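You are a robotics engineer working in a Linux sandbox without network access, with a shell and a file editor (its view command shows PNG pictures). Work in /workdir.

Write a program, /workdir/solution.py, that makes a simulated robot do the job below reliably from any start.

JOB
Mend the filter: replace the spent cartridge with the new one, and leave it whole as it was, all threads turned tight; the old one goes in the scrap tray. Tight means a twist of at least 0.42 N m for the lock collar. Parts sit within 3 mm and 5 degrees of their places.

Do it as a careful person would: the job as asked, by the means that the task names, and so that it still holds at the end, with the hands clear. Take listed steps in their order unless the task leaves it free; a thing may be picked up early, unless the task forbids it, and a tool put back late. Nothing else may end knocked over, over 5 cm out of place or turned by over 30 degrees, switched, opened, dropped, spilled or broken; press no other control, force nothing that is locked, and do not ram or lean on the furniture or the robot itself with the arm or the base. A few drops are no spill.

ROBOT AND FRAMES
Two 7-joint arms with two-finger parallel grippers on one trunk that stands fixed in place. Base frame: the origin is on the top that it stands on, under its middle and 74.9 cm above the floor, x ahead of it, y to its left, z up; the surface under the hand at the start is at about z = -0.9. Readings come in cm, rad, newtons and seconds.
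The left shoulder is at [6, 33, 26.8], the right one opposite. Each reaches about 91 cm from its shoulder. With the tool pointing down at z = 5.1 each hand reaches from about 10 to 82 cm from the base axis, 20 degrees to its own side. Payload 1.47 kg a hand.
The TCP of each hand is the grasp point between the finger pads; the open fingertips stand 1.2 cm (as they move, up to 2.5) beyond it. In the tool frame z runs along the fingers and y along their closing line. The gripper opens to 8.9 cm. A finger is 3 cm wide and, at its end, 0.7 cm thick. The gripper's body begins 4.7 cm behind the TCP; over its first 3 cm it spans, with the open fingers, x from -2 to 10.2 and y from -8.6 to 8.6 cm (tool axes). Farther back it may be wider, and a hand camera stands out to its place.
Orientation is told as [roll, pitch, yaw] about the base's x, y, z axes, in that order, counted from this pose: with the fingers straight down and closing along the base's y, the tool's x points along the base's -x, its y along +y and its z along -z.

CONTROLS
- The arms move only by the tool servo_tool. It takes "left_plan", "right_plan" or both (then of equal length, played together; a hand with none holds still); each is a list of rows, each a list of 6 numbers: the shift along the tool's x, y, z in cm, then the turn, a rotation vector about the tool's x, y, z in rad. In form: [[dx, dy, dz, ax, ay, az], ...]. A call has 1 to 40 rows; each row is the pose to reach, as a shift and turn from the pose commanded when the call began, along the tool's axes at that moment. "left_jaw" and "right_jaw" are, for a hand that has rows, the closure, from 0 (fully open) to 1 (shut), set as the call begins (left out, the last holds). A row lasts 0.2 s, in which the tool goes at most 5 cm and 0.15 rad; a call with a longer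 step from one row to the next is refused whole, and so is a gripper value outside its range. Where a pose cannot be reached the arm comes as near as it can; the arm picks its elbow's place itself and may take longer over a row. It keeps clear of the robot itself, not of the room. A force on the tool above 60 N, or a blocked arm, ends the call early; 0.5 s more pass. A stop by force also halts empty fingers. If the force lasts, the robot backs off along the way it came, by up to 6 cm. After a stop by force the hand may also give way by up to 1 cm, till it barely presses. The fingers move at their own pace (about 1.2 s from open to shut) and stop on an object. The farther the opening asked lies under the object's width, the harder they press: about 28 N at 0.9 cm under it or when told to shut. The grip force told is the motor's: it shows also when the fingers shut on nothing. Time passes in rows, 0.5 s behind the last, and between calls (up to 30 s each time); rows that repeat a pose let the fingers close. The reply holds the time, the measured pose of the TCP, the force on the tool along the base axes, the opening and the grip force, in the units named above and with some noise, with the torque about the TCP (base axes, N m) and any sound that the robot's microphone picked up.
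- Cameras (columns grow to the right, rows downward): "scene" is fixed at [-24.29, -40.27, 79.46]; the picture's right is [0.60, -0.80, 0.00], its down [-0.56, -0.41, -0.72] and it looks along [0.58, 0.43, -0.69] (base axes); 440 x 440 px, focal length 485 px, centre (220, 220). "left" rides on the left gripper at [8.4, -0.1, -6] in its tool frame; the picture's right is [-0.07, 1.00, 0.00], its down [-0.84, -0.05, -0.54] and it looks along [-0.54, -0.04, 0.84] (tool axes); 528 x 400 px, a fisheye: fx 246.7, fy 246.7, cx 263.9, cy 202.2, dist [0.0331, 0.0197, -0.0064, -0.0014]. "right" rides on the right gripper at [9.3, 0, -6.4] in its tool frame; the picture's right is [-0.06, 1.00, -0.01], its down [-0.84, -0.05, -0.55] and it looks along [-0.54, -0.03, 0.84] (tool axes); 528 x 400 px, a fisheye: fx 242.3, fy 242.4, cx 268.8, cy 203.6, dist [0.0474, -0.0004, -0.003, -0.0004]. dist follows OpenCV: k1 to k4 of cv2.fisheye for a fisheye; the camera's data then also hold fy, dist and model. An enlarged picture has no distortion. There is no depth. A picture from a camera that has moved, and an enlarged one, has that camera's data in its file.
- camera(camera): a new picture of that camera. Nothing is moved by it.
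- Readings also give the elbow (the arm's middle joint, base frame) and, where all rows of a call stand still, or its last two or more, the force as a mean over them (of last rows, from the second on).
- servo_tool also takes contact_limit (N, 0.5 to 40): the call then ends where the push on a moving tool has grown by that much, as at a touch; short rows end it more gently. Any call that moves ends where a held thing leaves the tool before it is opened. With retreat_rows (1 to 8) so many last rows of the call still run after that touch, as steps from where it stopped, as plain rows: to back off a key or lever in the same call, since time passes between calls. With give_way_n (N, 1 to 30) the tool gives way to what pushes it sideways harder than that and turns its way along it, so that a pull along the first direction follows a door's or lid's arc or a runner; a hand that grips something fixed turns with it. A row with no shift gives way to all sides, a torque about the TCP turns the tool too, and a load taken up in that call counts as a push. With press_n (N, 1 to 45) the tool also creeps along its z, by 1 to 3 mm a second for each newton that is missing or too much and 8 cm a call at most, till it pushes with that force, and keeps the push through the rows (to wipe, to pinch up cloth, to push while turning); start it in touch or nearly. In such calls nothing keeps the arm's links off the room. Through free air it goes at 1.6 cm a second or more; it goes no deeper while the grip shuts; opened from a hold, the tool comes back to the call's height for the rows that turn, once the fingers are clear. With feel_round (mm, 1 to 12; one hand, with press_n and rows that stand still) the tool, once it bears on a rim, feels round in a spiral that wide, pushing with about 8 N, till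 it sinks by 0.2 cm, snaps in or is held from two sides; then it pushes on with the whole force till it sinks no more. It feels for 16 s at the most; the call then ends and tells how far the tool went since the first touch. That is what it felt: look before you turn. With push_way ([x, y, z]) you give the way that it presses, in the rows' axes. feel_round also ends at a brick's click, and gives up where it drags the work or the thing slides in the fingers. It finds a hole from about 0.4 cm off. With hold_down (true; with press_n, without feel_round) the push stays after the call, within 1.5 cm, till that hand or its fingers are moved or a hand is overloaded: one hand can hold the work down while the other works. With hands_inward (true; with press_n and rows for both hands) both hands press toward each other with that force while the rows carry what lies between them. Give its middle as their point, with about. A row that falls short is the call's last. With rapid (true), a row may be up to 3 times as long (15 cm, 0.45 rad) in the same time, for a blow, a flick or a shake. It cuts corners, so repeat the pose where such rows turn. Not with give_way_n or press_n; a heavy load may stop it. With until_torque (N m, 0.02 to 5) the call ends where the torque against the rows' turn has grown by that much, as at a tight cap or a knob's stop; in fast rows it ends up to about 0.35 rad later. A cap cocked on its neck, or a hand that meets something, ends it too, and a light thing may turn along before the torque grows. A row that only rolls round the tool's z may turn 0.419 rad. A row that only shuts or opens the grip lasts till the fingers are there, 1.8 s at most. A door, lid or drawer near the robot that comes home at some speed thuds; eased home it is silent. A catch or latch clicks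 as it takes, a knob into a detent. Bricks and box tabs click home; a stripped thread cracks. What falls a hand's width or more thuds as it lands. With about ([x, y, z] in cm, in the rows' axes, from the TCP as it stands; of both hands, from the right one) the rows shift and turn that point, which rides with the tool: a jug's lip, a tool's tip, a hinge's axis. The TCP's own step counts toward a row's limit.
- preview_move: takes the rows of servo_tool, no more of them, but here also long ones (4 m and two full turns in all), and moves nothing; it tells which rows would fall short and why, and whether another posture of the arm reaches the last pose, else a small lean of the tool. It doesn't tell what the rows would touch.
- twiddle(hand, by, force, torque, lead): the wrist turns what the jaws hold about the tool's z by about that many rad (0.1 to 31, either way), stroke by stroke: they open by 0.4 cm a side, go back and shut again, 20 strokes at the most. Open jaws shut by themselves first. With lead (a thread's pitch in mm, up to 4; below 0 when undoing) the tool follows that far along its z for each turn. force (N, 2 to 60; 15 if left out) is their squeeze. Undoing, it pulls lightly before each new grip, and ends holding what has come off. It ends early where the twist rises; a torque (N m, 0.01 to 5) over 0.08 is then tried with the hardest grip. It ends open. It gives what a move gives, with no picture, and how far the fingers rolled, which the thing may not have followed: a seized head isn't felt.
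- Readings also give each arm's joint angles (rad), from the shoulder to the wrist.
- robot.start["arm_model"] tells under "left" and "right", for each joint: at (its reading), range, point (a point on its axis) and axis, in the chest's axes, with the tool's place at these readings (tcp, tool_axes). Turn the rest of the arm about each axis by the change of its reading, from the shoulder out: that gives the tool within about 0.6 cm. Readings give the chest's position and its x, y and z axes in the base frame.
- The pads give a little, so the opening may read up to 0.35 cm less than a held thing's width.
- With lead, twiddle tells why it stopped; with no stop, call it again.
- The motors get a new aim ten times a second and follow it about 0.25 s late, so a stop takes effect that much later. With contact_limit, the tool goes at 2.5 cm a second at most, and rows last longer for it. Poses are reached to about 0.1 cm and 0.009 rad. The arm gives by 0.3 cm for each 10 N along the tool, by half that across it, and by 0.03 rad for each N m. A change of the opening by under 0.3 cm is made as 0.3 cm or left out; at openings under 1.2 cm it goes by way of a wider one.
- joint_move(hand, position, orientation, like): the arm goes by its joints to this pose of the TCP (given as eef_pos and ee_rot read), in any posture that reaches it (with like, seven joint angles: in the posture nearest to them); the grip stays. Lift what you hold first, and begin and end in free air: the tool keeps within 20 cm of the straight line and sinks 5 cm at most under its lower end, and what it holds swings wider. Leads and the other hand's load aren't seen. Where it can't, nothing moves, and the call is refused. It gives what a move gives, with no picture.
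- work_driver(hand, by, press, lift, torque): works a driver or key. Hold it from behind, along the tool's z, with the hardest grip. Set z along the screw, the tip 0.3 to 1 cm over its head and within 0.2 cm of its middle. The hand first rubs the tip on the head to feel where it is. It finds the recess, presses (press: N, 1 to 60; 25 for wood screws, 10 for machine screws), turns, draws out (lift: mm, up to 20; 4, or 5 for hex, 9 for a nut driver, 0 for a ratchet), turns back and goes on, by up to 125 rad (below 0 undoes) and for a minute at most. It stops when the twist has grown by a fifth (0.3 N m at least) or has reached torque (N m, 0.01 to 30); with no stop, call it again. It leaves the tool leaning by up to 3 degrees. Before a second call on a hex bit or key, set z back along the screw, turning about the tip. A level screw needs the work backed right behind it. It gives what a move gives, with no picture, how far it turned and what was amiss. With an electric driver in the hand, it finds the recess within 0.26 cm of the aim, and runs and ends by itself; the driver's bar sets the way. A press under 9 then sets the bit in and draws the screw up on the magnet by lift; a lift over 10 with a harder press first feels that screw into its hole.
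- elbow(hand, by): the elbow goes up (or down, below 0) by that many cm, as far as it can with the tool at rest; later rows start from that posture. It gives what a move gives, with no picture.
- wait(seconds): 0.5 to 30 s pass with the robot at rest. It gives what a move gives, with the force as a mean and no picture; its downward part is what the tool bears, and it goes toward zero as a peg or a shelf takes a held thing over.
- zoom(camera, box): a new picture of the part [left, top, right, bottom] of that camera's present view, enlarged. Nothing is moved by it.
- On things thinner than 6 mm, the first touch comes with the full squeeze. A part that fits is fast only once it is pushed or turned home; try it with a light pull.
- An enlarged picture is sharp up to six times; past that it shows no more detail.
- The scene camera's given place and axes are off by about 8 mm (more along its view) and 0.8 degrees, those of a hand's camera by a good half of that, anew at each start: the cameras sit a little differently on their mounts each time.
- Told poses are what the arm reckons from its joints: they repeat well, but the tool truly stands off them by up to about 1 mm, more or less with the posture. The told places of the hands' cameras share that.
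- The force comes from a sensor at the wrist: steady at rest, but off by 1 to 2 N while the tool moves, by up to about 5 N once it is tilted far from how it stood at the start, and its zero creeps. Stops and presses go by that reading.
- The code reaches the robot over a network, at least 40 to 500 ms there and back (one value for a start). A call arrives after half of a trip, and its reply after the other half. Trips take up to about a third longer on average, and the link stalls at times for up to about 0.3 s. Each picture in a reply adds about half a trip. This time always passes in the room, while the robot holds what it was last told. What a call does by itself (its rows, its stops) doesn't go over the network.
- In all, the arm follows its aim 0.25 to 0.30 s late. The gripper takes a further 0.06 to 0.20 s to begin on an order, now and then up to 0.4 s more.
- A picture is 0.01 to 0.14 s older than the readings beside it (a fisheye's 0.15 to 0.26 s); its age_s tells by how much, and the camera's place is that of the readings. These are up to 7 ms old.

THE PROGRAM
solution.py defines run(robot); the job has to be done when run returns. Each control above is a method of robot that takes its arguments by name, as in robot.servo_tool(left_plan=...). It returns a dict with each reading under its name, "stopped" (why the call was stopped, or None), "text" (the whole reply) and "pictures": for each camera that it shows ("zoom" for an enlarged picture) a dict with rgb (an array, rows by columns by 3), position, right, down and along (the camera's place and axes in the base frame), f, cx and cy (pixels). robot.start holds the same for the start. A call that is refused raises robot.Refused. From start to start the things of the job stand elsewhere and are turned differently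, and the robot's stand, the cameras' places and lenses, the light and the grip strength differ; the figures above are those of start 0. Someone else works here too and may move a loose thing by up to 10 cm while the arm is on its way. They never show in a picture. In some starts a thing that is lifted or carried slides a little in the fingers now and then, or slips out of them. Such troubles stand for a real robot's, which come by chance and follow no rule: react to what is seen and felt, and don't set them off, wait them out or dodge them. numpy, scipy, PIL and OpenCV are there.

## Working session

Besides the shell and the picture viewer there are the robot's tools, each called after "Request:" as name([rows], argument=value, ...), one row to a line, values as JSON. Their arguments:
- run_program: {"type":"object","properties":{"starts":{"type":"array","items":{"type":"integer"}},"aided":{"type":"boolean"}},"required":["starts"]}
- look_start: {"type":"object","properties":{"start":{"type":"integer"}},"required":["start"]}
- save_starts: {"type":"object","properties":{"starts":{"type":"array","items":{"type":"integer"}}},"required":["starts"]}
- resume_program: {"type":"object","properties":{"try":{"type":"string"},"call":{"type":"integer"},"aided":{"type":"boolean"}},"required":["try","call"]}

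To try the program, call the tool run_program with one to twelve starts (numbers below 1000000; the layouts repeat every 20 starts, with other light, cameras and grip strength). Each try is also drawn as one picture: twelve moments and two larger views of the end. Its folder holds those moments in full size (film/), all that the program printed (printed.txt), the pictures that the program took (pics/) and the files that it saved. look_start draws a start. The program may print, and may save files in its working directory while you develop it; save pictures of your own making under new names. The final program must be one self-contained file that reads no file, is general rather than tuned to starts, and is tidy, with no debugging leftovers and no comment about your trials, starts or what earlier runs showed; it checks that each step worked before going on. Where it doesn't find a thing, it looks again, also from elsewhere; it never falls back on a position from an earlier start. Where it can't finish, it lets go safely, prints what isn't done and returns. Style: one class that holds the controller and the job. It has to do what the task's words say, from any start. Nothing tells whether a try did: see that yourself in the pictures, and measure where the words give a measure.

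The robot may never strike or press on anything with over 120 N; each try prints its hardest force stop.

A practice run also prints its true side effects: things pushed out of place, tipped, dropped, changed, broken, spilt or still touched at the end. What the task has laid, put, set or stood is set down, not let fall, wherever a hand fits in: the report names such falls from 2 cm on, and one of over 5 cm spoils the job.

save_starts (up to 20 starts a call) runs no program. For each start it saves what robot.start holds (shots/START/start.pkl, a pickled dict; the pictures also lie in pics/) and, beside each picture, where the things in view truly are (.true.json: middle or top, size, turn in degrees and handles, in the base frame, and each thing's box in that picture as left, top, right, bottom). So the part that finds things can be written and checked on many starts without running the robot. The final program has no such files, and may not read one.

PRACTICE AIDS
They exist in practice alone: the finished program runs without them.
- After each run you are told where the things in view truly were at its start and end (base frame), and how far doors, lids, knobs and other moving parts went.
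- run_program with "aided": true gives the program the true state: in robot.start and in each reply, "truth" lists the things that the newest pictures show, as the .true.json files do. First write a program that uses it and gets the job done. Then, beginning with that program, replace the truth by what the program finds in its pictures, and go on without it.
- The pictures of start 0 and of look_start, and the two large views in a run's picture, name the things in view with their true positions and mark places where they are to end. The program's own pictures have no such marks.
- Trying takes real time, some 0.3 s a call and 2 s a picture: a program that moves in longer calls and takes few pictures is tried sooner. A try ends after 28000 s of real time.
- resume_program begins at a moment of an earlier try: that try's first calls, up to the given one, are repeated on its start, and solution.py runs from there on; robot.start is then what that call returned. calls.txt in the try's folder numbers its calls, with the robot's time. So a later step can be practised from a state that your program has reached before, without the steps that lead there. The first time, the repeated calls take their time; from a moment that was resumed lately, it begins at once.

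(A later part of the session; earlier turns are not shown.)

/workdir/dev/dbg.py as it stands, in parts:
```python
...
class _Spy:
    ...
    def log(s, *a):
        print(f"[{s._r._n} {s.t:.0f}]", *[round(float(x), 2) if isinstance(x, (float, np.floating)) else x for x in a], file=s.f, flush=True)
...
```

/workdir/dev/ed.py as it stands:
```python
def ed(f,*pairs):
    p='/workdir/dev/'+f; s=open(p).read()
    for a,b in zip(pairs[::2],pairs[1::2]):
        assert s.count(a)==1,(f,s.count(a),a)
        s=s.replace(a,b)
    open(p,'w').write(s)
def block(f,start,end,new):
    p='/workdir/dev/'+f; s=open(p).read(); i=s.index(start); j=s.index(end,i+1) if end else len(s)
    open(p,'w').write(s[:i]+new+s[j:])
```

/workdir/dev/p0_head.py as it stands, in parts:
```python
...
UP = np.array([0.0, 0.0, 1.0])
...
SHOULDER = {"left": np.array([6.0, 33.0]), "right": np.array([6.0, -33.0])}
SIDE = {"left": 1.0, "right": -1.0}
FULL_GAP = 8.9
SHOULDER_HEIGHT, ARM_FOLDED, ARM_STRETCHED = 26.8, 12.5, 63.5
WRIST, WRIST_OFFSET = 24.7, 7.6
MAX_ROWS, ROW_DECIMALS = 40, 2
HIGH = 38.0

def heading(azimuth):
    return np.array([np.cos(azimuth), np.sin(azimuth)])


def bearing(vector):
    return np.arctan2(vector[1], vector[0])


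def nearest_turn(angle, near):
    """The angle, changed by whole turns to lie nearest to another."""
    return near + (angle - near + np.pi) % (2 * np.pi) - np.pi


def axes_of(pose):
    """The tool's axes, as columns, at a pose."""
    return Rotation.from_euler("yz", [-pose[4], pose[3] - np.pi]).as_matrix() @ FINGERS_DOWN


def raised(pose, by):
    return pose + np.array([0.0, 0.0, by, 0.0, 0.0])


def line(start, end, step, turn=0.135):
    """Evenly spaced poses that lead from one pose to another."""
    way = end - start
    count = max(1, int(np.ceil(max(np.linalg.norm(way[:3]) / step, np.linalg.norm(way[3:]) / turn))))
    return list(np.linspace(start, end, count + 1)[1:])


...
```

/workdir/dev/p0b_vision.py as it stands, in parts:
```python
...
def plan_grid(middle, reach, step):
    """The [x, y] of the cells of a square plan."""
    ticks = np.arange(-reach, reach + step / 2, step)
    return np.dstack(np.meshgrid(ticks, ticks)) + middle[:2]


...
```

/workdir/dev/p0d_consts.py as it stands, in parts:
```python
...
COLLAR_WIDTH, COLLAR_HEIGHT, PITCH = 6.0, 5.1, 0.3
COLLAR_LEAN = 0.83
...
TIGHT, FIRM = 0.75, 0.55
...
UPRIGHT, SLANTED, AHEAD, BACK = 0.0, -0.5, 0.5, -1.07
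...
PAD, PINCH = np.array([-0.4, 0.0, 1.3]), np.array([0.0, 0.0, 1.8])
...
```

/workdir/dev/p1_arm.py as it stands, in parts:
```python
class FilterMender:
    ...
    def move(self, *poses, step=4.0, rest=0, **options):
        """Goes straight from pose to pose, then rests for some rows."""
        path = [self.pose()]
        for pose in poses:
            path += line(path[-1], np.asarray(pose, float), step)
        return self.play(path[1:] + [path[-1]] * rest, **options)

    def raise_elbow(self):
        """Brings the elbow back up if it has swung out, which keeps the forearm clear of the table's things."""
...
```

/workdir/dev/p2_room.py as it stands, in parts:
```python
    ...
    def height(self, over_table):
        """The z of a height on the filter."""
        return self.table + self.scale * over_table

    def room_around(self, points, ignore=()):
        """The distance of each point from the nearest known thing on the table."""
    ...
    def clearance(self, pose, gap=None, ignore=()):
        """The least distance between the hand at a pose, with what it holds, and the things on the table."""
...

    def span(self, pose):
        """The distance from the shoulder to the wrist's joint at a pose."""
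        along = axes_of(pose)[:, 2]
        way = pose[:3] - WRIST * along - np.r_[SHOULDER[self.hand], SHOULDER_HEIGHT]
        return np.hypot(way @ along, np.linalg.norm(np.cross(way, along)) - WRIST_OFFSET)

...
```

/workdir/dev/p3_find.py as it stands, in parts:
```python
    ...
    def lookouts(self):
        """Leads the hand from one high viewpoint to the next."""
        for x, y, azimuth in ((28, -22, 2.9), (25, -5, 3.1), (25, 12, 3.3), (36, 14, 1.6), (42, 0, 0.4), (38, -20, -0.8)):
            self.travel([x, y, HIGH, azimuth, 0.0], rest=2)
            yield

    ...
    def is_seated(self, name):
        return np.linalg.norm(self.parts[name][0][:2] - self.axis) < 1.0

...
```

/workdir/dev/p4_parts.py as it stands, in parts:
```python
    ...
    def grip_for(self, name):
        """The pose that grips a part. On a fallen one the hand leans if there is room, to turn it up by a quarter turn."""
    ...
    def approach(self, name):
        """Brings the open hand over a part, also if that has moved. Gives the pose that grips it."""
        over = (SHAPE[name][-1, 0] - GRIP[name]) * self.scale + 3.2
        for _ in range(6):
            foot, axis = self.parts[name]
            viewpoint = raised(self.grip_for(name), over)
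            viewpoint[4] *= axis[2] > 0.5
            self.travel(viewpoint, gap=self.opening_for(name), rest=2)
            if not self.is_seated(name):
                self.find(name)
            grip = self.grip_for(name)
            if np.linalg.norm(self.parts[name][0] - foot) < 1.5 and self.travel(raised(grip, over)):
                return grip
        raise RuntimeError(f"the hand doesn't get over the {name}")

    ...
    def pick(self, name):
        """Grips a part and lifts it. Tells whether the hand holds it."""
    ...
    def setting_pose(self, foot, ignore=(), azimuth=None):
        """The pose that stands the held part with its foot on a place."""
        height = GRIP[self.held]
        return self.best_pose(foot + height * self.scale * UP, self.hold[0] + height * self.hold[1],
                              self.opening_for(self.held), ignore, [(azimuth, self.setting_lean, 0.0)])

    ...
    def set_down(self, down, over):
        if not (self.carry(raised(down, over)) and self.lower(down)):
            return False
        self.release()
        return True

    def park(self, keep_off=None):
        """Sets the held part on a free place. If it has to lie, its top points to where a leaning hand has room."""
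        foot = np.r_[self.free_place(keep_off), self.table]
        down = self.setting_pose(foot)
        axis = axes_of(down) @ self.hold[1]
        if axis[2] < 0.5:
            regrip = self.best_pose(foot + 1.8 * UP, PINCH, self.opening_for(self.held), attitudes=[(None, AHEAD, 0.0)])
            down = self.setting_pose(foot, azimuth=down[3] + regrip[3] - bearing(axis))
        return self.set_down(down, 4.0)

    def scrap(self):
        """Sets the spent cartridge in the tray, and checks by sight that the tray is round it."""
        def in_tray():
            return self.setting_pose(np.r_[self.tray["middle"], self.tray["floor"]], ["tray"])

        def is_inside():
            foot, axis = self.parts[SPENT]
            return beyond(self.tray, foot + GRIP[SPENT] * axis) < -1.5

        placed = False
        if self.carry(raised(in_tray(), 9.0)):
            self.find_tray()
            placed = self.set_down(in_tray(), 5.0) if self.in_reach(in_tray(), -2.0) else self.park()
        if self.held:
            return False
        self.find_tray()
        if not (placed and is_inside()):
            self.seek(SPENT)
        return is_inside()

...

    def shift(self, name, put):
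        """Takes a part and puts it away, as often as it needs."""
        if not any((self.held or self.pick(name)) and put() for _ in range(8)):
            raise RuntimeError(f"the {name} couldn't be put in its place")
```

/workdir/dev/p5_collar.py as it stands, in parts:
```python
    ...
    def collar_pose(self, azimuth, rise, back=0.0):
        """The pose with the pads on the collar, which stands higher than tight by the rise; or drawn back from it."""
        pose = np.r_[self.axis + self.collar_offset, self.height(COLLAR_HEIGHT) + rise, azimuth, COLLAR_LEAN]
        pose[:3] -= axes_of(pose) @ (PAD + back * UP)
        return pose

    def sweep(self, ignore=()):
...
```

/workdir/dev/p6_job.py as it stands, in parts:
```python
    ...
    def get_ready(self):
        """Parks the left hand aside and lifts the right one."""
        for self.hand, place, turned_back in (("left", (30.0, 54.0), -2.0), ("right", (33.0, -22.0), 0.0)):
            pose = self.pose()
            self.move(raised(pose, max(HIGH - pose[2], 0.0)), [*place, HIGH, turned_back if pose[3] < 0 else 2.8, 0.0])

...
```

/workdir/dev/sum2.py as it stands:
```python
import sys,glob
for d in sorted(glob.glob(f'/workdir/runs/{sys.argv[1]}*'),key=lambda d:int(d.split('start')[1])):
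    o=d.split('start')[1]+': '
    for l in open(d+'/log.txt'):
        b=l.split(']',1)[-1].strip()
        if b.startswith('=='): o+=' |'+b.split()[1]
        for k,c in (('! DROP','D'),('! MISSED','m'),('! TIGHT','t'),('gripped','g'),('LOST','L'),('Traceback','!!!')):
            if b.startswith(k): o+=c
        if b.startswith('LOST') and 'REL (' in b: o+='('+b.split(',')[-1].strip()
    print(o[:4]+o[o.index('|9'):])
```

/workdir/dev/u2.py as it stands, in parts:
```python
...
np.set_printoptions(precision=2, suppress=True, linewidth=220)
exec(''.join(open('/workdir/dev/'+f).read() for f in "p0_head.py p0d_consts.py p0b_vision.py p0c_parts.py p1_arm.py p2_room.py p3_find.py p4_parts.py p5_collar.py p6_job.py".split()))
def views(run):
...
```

View /workdir/runs/033_start106/film.png

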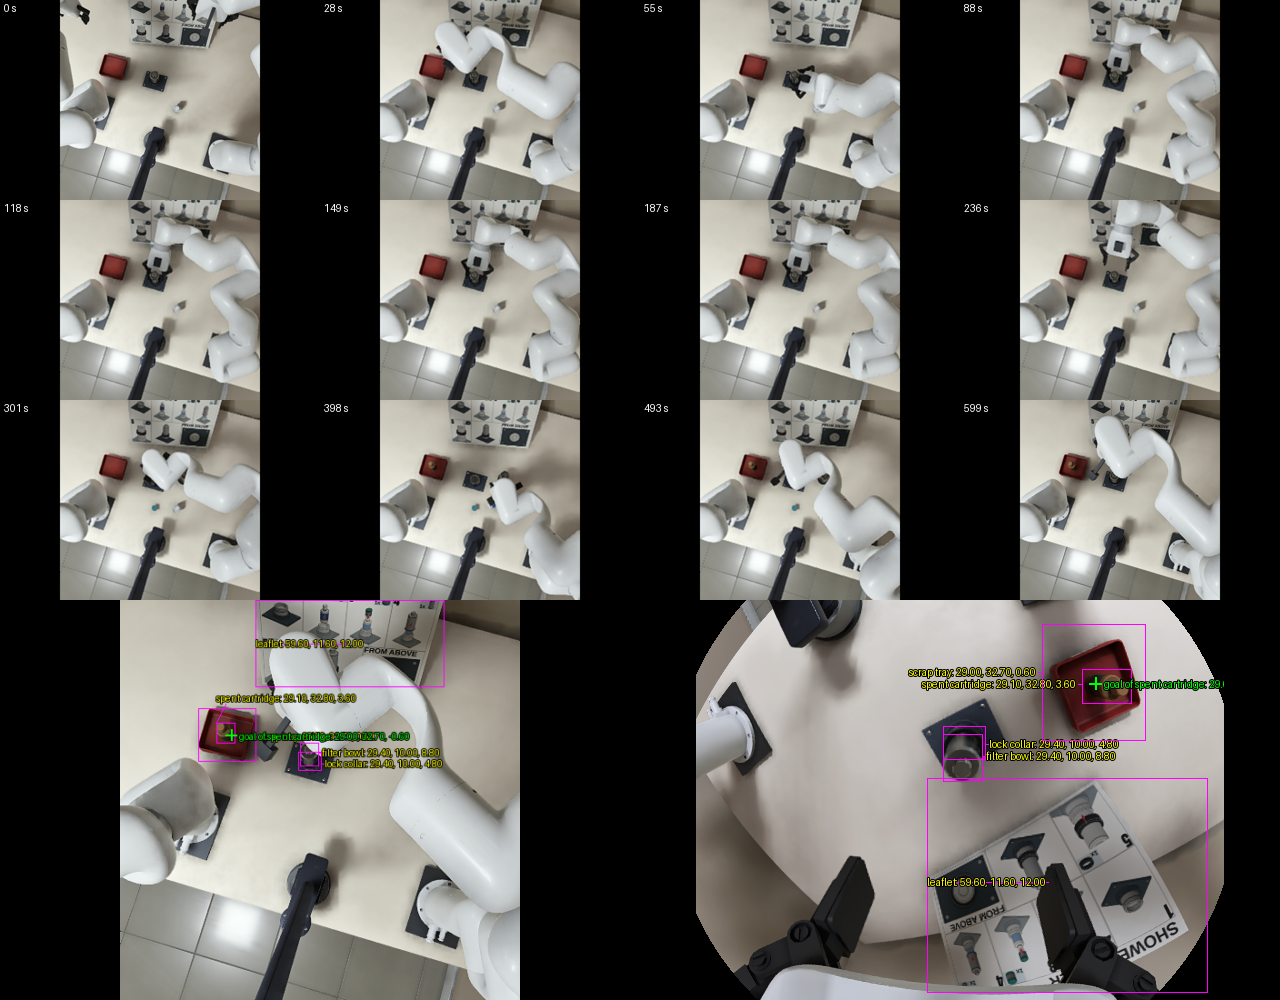

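```bash
cd /workdir && python3 - <<'E'
exec(open('dev/ed.py').read())
block('p2_room.py','    def span(self, pose):',None,'''    def wrist(self, pose):
        """The way from the shoulder to the wrist at a pose."""
        return pose[:3] - WRIST * axes_of(pose)[:, 2] - np.r_[SHOULDER[self.hand], SHOULDER_HEIGHT]

    def span(self, pose):
        """The distance from the shoulder to the forearm's end, which lies beside the wrist, at a pose."""
        way, along = self.wrist(pose), axes_of(pose)[:, 2]
        return np.hypot(way @ along, np.linalg.norm(np.cross(way, along)) - WRIST_OFFSET)

    def in_reach(self, pose, spare=0.0):
        """Whether the arm is long enough for a pose, can fold to it, and has no need to go round the trunk."""
        inward = -SIDE[self.hand] * bearing(self.wrist(pose))
        return ARM_FOLDED + spare < self.span(pose) < ARM_STRETCHED - spare and inward < 1.47

    def has_failed(self, pose):
        """Whether the hand has been unable to get to a pose like this."""
        return any(np.linalg.norm((pose - other) * [0.2, 0.2, 0.0, 3.0, 5.0]) < 1.0 for other in self.unreached)

    def merit(self, pose, gap, ignore=()):
        """How good a pose is: within reach, with room, the arm not cramped and the hand turned no more than need be."""
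        room, ahead = self.clearance(pose, gap, ignore), bearing(pose[:2] - SHOULDER[self.hand])
        strain = (0.1 * abs(pose[3] - self.azimuth[self.hand]) + 10.0 * max(abs(pose[3] - ahead) - 2.4, 0.0)
                  + 0.03 * max(25.0 - np.linalg.norm(self.wrist(pose)[:2]), 0.0) ** 2)
        return min(room, 3.0, 3.0 * room) + 10.0 * self.in_reach(pose) - 5.0 * self.has_failed(pose) - strain

    def azimuths_at(self, place, step):
        """The azimuths that the hand can take with ease over a place."""
        return bearing(place[:2] - SHOULDER[self.hand]) + np.arange(-2.1, 2.15, step)

    def best_pose(self, place, point, gap, ignore=(), attitudes=((None, UPRIGHT, 0.0),)):
        """The best pose that puts a point of the tool at a place.

        The hand takes one of the attitudes (azimuth, lean, cost), where None stands for any azimuth."""
        easy = self.azimuths_at(place, 0.15)
        choices = [(pose_at(place, azimuth, lean, point), cost) for wanted, lean, cost in attitudes
                   for azimuth in (easy if wanted is None else [nearest_turn(wanted, easy.mean())])]
        return max(choices, key=lambda choice: self.merit(choice[0], gap, ignore) - choice[1])[0]

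    def lifted_to(self, pose, level):
        """The pose raised to a level, and drawn toward the shoulder as far as the arm's reach asks."""
        lifted = raised(pose, max(level - pose[2], 0.0))
        excess = self.span(lifted) - ARM_STRETCHED
        lifted[:2] += max(excess, 0.0) * heading(bearing(SHOULDER[self.hand] - pose[:2]))
        return lifted

    def way_to(self, goal):
        """The corners of a way to a pose, level in between and as low as is clear; and the least clearance on it.

        A hand that leans back is stood upright for a wide turn, lest the wrist swing past the shoulder."""
        start, way, most = self.pose(), None, -np.inf
        stations = [start, goal]
        if min(start[4], goal[4]) < -0.1 and abs(goal[3] - start[3]) > 0.5:
            stations[1:1] = np.r_[start[:4], UPRIGHT], np.r_[goal[:4], UPRIGHT]
        for level in np.arange(min(max(start[2], goal[2]), HIGH), HIGH + 1.0):
            corners = [self.lifted_to(pose, level) for pose in stations]
            room = min(self.clearance(pose) for ends in zip(corners, corners[1:]) for pose in line(*ends, 1.5))
            if room > most + 0.2:
                way, most = corners, room
            if most > 2.5:
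                break
        return way + [self.lifted_to(goal, goal[2])], min(most, self.clearance(goal))

    def travel(self, goal, **options):
        """Goes to a pose, feeling its way if there is little room. Tells whether it got there."""
        goal = np.asarray(goal, float)
        for _ in range(3):
            self.raise_elbow()
            corners, room = self.way_to(goal)
            if room < 0.4: self.log("! TIGHT", room, self.clearance(goal))  #DBG
            if corners[0][2] > max(goal[2], self.pose()[2]) + 12: self.log("! HIGH", corners[0][2])  #DBG
            if self.move(*corners, step=2.5 if self.held else 4.0, **options, **({"contact_limit": 10} if room < 0.4 else {})):
                return True
            if self.state["stopped"]:
                break
        self.unreached.append(goal)
        return False

    def free_places(self, step, keep_off=None):
        """The places on the table with the most room for a part and the hand, off a range of azimuths; nearest first."""
        places = plan_grid(self.axis, 30.0, step).reshape(-1, 2)
        feet, offsets = np.c_[places, np.full(len(places), self.table)], places - self.axis
        away = np.linalg.norm(offsets, axis=1)
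        margins = [self.room_around(feet + UP, ["housing", "plate"]), away - 5.0, 45.0 - np.abs(places[:, 1])]
        for hand in {"right", self.hand}:
            reach = np.linalg.norm(places - SHOULDER[hand], axis=1)
            margins += [reach - 15.0, 72.0 - reach, (places - SHOULDER[hand]) @ heading(0.27 * SIDE[hand]) + 9.5]
        if keep_off is not None:
            swept = np.vstack([radius * heading(keep_off).T for radius in (8.0, 16.0)])
            margins.append(np.linalg.norm(offsets[:, None] - swept, axis=2).min(axis=1) - 2.0)
        room = np.min(margins, axis=0).clip(max=9.5)
        return [feet[index] for index in np.argsort(0.1 * away - room) if room[index] > room.max() - 3.0]

    def turning_place(self, keep_off):
        """A free place, and an azimuth at which the hand can lean there both ahead and back."""
        def worst(choice):
            foot, azimuth = choice
            return min(self.merit(pose_at(foot + 1.8 * UP, azimuth, lean, PINCH), FULL_GAP) for lean in (AHEAD, BACK))

        return max(((foot, azimuth) for foot in self.free_places(5.0, keep_off) for azimuth in self.azimuths_at(foot, 0.3)), key=worst)

''')
ed('p0_head.py','''def raised(pose, by):''','''def pose_at(place, azimuth, lean, point):
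    """The pose that puts a point of the tool at a place."""
    pose = np.r_[place, azimuth, lean]
    return pose - np.r_[axes_of(pose) @ point, 0.0, 0.0]


def raised(pose, by):''')
ed('p5_collar.py','''        pose = np.r_[self.axis + self.collar_offset, self.height(COLLAR_HEIGHT) + rise, azimuth, COLLAR_LEAN]
        pose[:3] -= axes_of(pose) @ (PAD + back * UP)
        return pose
''','''        middle = np.r_[self.axis + self.collar_offset, self.height(COLLAR_HEIGHT) + rise]
        return pose_at(middle, azimuth, COLLAR_LEAN, PAD + back * UP)
''')
block('p4_parts.py','    def park(','    def scrap(','''    def park(self, keep_off=None):
        """Sets the held part on a free place; a fallen one where there is room to turn it up."""
        if self.hold[1, 2] < -0.7 * self.scale and self.setting_lean in (UPRIGHT, SLANTED):
            foot, azimuth = self.free_places(1.5, keep_off)[0], None
        else:
            foot, azimuth = self.turning_place(keep_off)
        return self.set_down(self.setting_pose(foot, azimuth=azimuth), 4.0)

''')
block('p4_parts.py','    def shift(',None,'''    def fetch(self, name):
        """Has the left hand bring back a part that has rolled out of the right one's reach."""
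        if self.hand == "right" and self.parts[name][0][1] > 5.0 and not self.in_reach(self.grip_for(name)):
            self.travel([*READY, HIGH, self.pose()[3], UPRIGHT])
            self.hand = "left"
            self.log("! FETCH", name)  #DBG
            self.shift(name, self.park)
            self.get_ready()

    def shift(self, name, put):
        """Takes a part and puts it away, as often as it needs."""
        if not any((self.held or self.pick(name)) and put() for _ in range(8)):
            raise RuntimeError(f"the {name} couldn't be put in its place")

''')
ed('p4_parts.py','''        for _ in range(6):
            foot, axis = self.parts[name]
''','''        for _ in range(6):
            if not self.is_seated(name):
                self.fetch(name)
            foot, axis = self.parts[name]
''')
ed('p3_find.py','''            self.travel([x, y, HIGH, azimuth, 0.0], rest=2)''','''            self.travel([x, -SIDE[self.hand] * y, HIGH, -SIDE[self.hand] * azimuth, UPRIGHT], rest=2)''')
ed('p0_head.py','HIGH = 38.0','HIGH, READY, ASIDE = 38.0, (33.0, -22.0), (30.0, 54.0)')
ed('p6_job.py','(("left", (30.0, 54.0), -2.0), ("right", (33.0, -22.0), 0.0))','(("left", ASIDE, -2.0), ("right", READY, 0.0))','2.8, 0.0])','2.8, UPRIGHT])')
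ed('sum2.py',"('gripped','g')","('! FETCH','F'),('! HIGH','H'),('! MOVED','M'),('gripped','g')")
E
grep -n "free_place\b" dev/*.py | cut -c1-120; cat dev/t6.py; grep "elbow" runs/031*/log.txt | awk '{print $1,$4}' | sort -k2 -g | sed -n '1,4p;$p'
```

```text
dev/t6.py:7:    a,b=m.sweep(),m.sweep([NEW]); f=m.free_place(b); m.parts[NEW]=(np.r_[f,p[2]],UP*p[4]); c=m.sweep()
exec(open('/workdir/dev/util.py').read()); exec(open('/workdir/dev/u2.py').read())
cal=pickle.load(open('/workdir/dev/cal.pkl','rb'))
for s,V,T,touch in data():
    p,e=cal[s]; n=np.array(T['new cartridge']['centre'][:2])
    m=mender(dict(parts={},leaflet=find_leaflet(V[:3]),tray=outline_tray(V[:3],p[2]),held=None,hold=None,plate=p,gap=8.9)); m.set_plate(p)
    m.parts[NEW]=(np.r_[n,p[2]],UP*p[4])
    a,b=m.sweep(),m.sweep([NEW]); f=m.free_place(b); m.parts[NEW]=(np.r_[f,p[2]],UP*p[4]); c=m.sweep()
    print(s,[np.degrees(x[[0,-1]]).round() if len(x) else None for x in (a,b,c)],len(a),len(b),len(c),f)
runs/031_start90/log.txt:[32 -23.32
runs/031_start89/log.txt:[33 -21.66
runs/031_start87/log.txt:[31 -20.56
runs/031_start85/log.txt:[32 -19.99
runs/031_start89/log.txt:[22 14.36
```

```bash
cd /workdir && ls dev && cat dev/build.sh && wc -l dev/p*.py && cat dev/p0_head.py dev/p0d_consts.py dev/p1_arm.py
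```

```text
base.py
build.sh
c1.py
cal.pkl
dbg.py
e1.py
e2.py
e3.py
e4.py
e5.py
e6.py
e7.py
e8.py
ed.py
kin.py
p0_head.py
p0b_vision.py
p0c_parts.py
p0d_consts.py
p1_arm.py
p2_room.py
p3_find.py
p4_parts.py
p5_collar.py
p6_job.py
sum.py
sum2.py
t1.py
t2.py
t3.py
t4.py
t5.py
t6.py
t7.py
t8.py
u2.py
util.py
x1.py
x2.py
x3.py
x4.py
#!/bin/bash
# build.sh [final | RUN STEPSLEFT]
cd /workdir/dev
P="p0_head.py p0d_consts.py p0b_vision.py p0c_parts.py p1_arm.py p2_room.py p3_find.py p4_parts.py p5_collar.py p6_job.py"
if [ "$1" = final ]; then cat $P | grep -v '#DBG' > ../solution.py; else (cat $P; echo "_RESUME='$1 $2'.split()"; cat dbg.py $EXTRA) > ../solution.py; fi
python3 ../solution.py && wc -l ../solution.py
   95 dev/p0_head.py
  166 dev/p0b_vision.py
  102 dev/p0c_parts.py
   37 dev/p0d_consts.py
  112 dev/p1_arm.py
  142 dev/p2_room.py
  141 dev/p3_find.py
  187 dev/p4_parts.py
  121 dev/p5_collar.py
   77 dev/p6_job.py
 1180 total
"""Replaces the cartridge of the shower filter.

Lengths are in cm and angles in rad. A hand's pose is the vector [x, y, z, azimuth, lean]: the camera's
side of the hand faces the azimuth, and the wrist leans that way from upright by the lean. The filter's
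measures are those of a filter with a collar 6 cm wide; the size of the real one is measured.
"""
import contextlib
import functools

import cv2
import numpy as np
from scipy import ndimage, optimize
from scipy.spatial.transform import Rotation

UP = np.array([0.0, 0.0, 1.0])
FINGERS_DOWN = np.diag([-1.0, 1.0, -1.0])
SHOULDER = {"left": np.array([6.0, 33.0]), "right": np.array([6.0, -33.0])}
SIDE = {"left": 1.0, "right": -1.0}
FULL_GAP = 8.9
SHOULDER_HEIGHT, ARM_FOLDED, ARM_STRETCHED = 26.8, 12.5, 63.5
WRIST, WRIST_OFFSET = 24.7, 7.6
MAX_ROWS, ROW_DECIMALS = 40, 2
HIGH, READY, ASIDE = 38.0, (33.0, -22.0), (30.0, 54.0)


def heading(azimuth):
    return np.array([np.cos(azimuth), np.sin(azimuth)])


def bearing(vector):
    return np.arctan2(vector[1], vector[0])


def nearest_turn(angle, near):
    """The angle, changed by whole turns to lie nearest to another."""
    return near + (angle - near + np.pi) % (2 * np.pi) - np.pi


def axes_of(pose):
    """The tool's axes, as columns, at a pose."""
    return Rotation.from_euler("yz", [-pose[4], pose[3] - np.pi]).as_matrix() @ FINGERS_DOWN


def pose_at(place, azimuth, lean, point):
    """The pose that puts a point of the tool at a place."""
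    pose = np.r_[place, azimuth, lean]
    return pose - np.r_[axes_of(pose) @ point, 0.0, 0.0]


def raised(pose, by):
    return pose + np.array([0.0, 0.0, by, 0.0, 0.0])


def line(start, end, step, turn=0.135):
    """Evenly spaced poses that lead from one pose to another."""
    way = end - start
    count = max(1, int(np.ceil(max(np.linalg.norm(way[:3]) / step, np.linalg.norm(way[3:]) / turn))))
    return list(np.linspace(start, end, count + 1)[1:])


def beyond(box, points):
    """How far points lie outside of an upright box, seen from above."""
    offsets = (points[..., :2] - box["middle"]) @ np.c_[heading(box["turn"]), heading(box["turn"] + np.pi / 2)]
    return (np.abs(offsets) - box["half"]).max(axis=-1)


def project(view, points):
    """The pixels at which a view shows points of the base frame."""
    local = (np.atleast_2d(points) - view["position"]) @ view["axes"]
    if view.get("model") == "fisheye":
        radius = np.maximum(np.hypot(local[:, 0], local[:, 1]), 1e-9)
        angle = np.minimum(np.arctan2(radius, local[:, 2]), 1.5)
        gain = angle * np.polyval([*view["dist"][::-1], 1.0], angle ** 2) / radius
    else:
        gain = 1.0 / np.maximum(local[:, 2], 0.1)
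    return local[:, :2] * gain[:, None] * [view["f"], view.get("fy", view["f"])] + [view["cx"], view["cy"]]


def rays(view, pixels):
    """The unit directions, in the base frame, in which a view's pixels look."""
    flat = (np.atleast_2d(pixels) - [view["cx"], view["cy"]]) / [view["f"], view.get("fy", view["f"])]
    radius = np.maximum(np.linalg.norm(flat, axis=1), 1e-9)
    angle = np.arctan(radius)
    if view.get("model") == "fisheye":
        for _ in range(8):
            angle = radius / np.polyval([*view["dist"][::-1], 1.0], angle ** 2)
    return np.c_[flat * (np.sin(angle) / radius)[:, None], np.cos(angle)] @ view["axes"].T


def on_level(view, pixels, z):
    """Where the pixels' rays meet the level plane at the height z."""
    ways = rays(view, pixels)
    return view["position"] + ways * ((z - view["position"][2]) / np.minimum(ways[:, 2:], -1e-3))


NEW, SPENT, SCREEN, BOWL = "new cartridge", "spent cartridge", "screen", "bowl"
# Each part is round. Its outline runs through corners (height, radius, colour), where the colour says
# whether the stretch up to that corner has the part's telling colour (1), hasn't (-1) or may have (0).
CARTRIDGE = np.array([(0.0, 0.0, 0), (0.05, 1.85, -1), (1.35, 1.83, -1), (5.0, 1.82, 1), (5.85, 1.85, -1), (6.1, 1.62, -1),
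                      (6.2, 1.0, -1), (6.65, 1.02, 0), (8.6, 1.02, -1), (8.78, 0.85, -1), (8.8, 0.0, -1)])
SHAPE = {NEW: CARTRIDGE,
         SPENT: np.abs(CARTRIDGE),
         SCREEN: np.array([(0.0, 0.0, 0), (0.02, 1.45, 1), (0.65, 1.43, 1), (2.2, 1.43, -1), (2.85, 1.45, 1),
                           (2.99, 1.33, 1), (3.0, 0.0, 0)]),
         BOWL: np.array([(0.0, 0.0, 0), (0.01, 2.95, 0), (1.95, 2.95, 0), (2.0, 2.25, 1), (2.5, 2.25, 1), (7.8, 2.25, -1),
                         (8.2, 2.25, -1), (8.68, 1.95, -1), (8.7, 0.95, -1), (10.1, 0.95, 0), (10.19, 0.85, -1), (10.2, 0.0, -1)])}
LIKELY = 0.12
SEAT = {NEW: 4.0, SPENT: 4.0, SCREEN: 10.2, BOWL: 5.2}
# Heights over a part's foot: of its coloured band, and of the point that is gripped.
BAND = {NEW: 3.2, SPENT: 3.2, SCREEN: 1.5, BOWL: 1.2}
GRIP = {NEW: 3.8, SPENT: 3.8, SCREEN: 1.3, BOWL: 5.3}
# Heights of a part over its seat: where it is well clear, and below which it has entered and can't fall off.
CLEAR = {NEW: 4.5, SPENT: 4.5, SCREEN: 5.0, BOWL: 12.0}
ENTERED = {NEW: 1.05, SCREEN: 2.2, BOWL: 0.7}
WIDTH = {NEW: 3.7, SPENT: 3.7, SCREEN: 2.9, BOWL: 4.5}
COLLAR_WIDTH, COLLAR_HEIGHT, PITCH = 6.0, 5.1, 0.3
COLLAR_LEAN = 0.83
# Twists in N m: the one aimed at, and the one that will do if the pads slip on the collar.
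TIGHT, FIRM = 0.75, 0.55
# Leans with which a part is gripped, and for each the lean with which it is then set down.
UPRIGHT, SLANTED, AHEAD, BACK = 0.0, -0.5, 0.5, -1.07
SETTING_LEAN = {UPRIGHT: UPRIGHT, SLANTED: SLANTED, AHEAD: BACK, BACK: AHEAD}
# The points of the tool that go on the axis of the collar, and on that of another part.
PAD, PINCH = np.array([-0.4, 0.0, 1.3]), np.array([0.0, 0.0, 1.8])
FINGERTIP = 2.45
# The robot's own pillars on the table: (x, y, radius, top).
PILLARS = [(0.0, 0.0, 5.0, 14.0), (4.5, 0.0, 3.5, 13.0), (-1.0, 0.0, 3.0, 80.0), (6.0, 33.0, 10.0, 35.0), (6.0, -33.0, 10.0, 35.0)]
# Balls that fill the gripper and the wrist, in the tool's axes: (x, y, z, radius).
HAND = np.array([(0, 6.5, -5.8, 2.0), (0, -6.5, -5.8, 2.0), (0, 3, -7, 2.5), (0, -3, -7, 2.5), (9.3, 0, -7, 2.3),
                 (5.5, 0, -10, 2.5), (-3.6, 0, -10, 2.5), (0, 0, -12, 4.5), (0, 0, -18, 5.0), (0, 0, -25, 6.0)])


class FilterMender:
    """Controls the arms, finds the parts and does the job. A step that fails raises RuntimeError."""

    def __init__(self, robot):
        self.robot = robot
        self.state = dict(robot.start)
        self.hand = "right"
        self.aim, self.azimuth, self.mount, self.mount_error = {}, {}, {}, {}
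        for self.hand in SIDE:
            place, axes = self.aim[self.hand] = self.measured()
            wrist = bearing(place[:2] - SHOULDER[self.hand]) + SIDE[self.hand] * self.reading("joint angles")[6]
            self.azimuth[self.hand] = nearest_turn(bearing(axes[:, 0]), wrist)
            lens = robot.start["pictures"][self.hand]
            self.mount[self.hand] = dict(lens, position=(lens["position"] - place) @ axes,
                                         axes=axes.T @ np.c_[lens["right"], lens["down"], lens["along"]])
            self.mount_error[self.hand] = np.zeros(6)
        self.table, self.scale = 0.0, 1.0
        self.leaflet = self.tray = self.plate = self.axis = None
        self.parts, self.unreached = {}, []
        self.held = self.hold = self.setting_lean = None
        self.collar_offset, self.loose_turn = np.zeros(2), 0.0

    # ---------------------------------------------------------------- the arm

    def reading(self, name):
        return np.array(self.state[f"{self.hand}_{name}"], float)

    def measured(self):
        return self.reading("eef_pos"), Rotation.from_euler("xyz", self.reading("ee_rot")).as_matrix() @ FINGERS_DOWN

    def pose(self):
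        """The pose at which the working hand is aimed."""
        place, axes = self.aim[self.hand]
        azimuth = nearest_turn(bearing(axes[:, 1]) + np.pi / 2, self.azimuth[self.hand])
        return np.r_[place, azimuth, np.arctan2(-axes[2, 0], -axes[2, 2])]

    def play(self, path, gap=None, **options):
        """Leads the hand through the poses, a row each. Tells whether it reached the last one unstopped."""
        if gap is not None:
            options[f"{self.hand}_jaw"] = float(np.clip(1.0 - gap / FULL_GAP, 0.0, 1.0))
        for first in range(0, len(path), MAX_ROWS):
            part = np.array([self.pose(), *path[first:first + MAX_ROWS]])
            place, axes = self.aim[self.hand]
            shifts = np.round((part[:, :3] - place) @ axes, ROW_DECIMALS)
            part[:, :3] = place + shifts @ axes.T
            rows = [np.r_[shift, Rotation.from_matrix(axes.T @ axes_of(pose)).as_rotvec()].tolist()
                    for shift, pose in zip(shifts[1:], part[1:])]
            self.state.update(self.robot.servo_tool(**{f"{self.hand}_plan": rows}, **options))
            if not self.follow_aim(part, yielded="press_n" in options):
                self.log("  short", part[-1], self.pose(), str(self.state["stopped"]).replace("the force on the tool changed by as much as was asked", "TOUCH|").split("|")[0][:250])  #DBG
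                return False
        return True

    def follow_aim(self, path, yielded):
        """Keeps track of the commanded pose, from which the next rows count."""
        place, axes = self.measured()

        def miss(pose):
            return np.r_[place - pose[:3], 8.0 * Rotation.from_matrix(axes @ axes_of(pose).T).as_rotvec()]

        arrived = not self.state["stopped"] and np.linalg.norm(miss(path[-1])) < 0.6
        last = path[-1] if arrived else min(path, key=lambda pose: np.linalg.norm(miss(pose)))
        self.azimuth[self.hand] = last[3]
        self.aim[self.hand] = place, axes
        if arrived and not yielded:
            loaded = self.reading("gripper_force") > 5.0 and last[4] > 0.1
            drift = (0.0 if loaded else 0.3) * miss(last)
            self.aim[self.hand] = last[:3] + drift[:3], Rotation.from_rotvec(drift[3:] / 8.0).as_matrix() @ axes_of(last)
        return arrived

    def move(self, *poses, step=4.0, rest=0, **options):
        """Goes straight from pose to pose, then rests for some rows."""
        path = [self.pose()]
        for pose in poses:
            path += line(path[-1], np.asarray(pose, float), step)
        return self.play(path[1:] + [path[-1]] * rest, **options)

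    def raise_elbow(self):
        """Brings the elbow back up if it has swung out, which keeps the forearm clear of the table's things."""
        place, axes = self.measured()
        forward = bearing(place[:2] - WRIST * axes[:2, 2] - SHOULDER[self.hand])
        out = (self.reading("elbow")[:2] - SHOULDER[self.hand]) @ heading(forward + np.pi / 2)
        if abs(out) > 7.0:
            with contextlib.suppress(self.robot.Refused):
                self.state.update(self.robot.elbow(hand=self.hand, by=30.0))
                self.log("  elbow", out, self.reading("elbow"), self.reading("joint angles"), self.measured()[0] - place, self.state["stopped"])  #DBG

    def set_gap(self, gap):
        """Drives the fingers toward an opening and returns the one at which they stop."""
        jaw = float(np.clip(1.0 - gap / FULL_GAP, 0.0, 1.0))
        self.state.update(self.robot.servo_tool(**{f"{self.hand}_plan": [[0.0] * 6], f"{self.hand}_jaw": jaw}))
        return float(self.reading("finger_gap"))

    # ---------------------------------------------------------------- the camera

    def photograph(self, point=None, reach=8.0):
        """A picture from the working hand: the whole view, or what lies within reach of a point, enlarged."""
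        place, axes = self.measured()
        if point is None:
            view = self.robot.camera(camera=self.hand)["pictures"][self.hand]
        else:
            lens = self.mount[self.hand]
            local = (point - place) @ axes
            height, width = lens["rgb"].shape[:2]
            half = min(lens["f"] * reach / np.linalg.norm(local - lens["position"]), height / 2 - 1)
            middle = np.clip(project(lens, local)[0], half, [width - half, height - half])
            box = np.r_[middle - half, middle + half].tolist()
            view = self.robot.zoom(camera=self.hand, box=box)["pictures"]["zoom"]
        view = dict(view, tool=(place, axes), told=(view["position"], np.c_[view["right"], view["down"], view["along"]]))
        self.dump(view)  #DBG
        return corrected(view, self.mount_error[self.hand])
```

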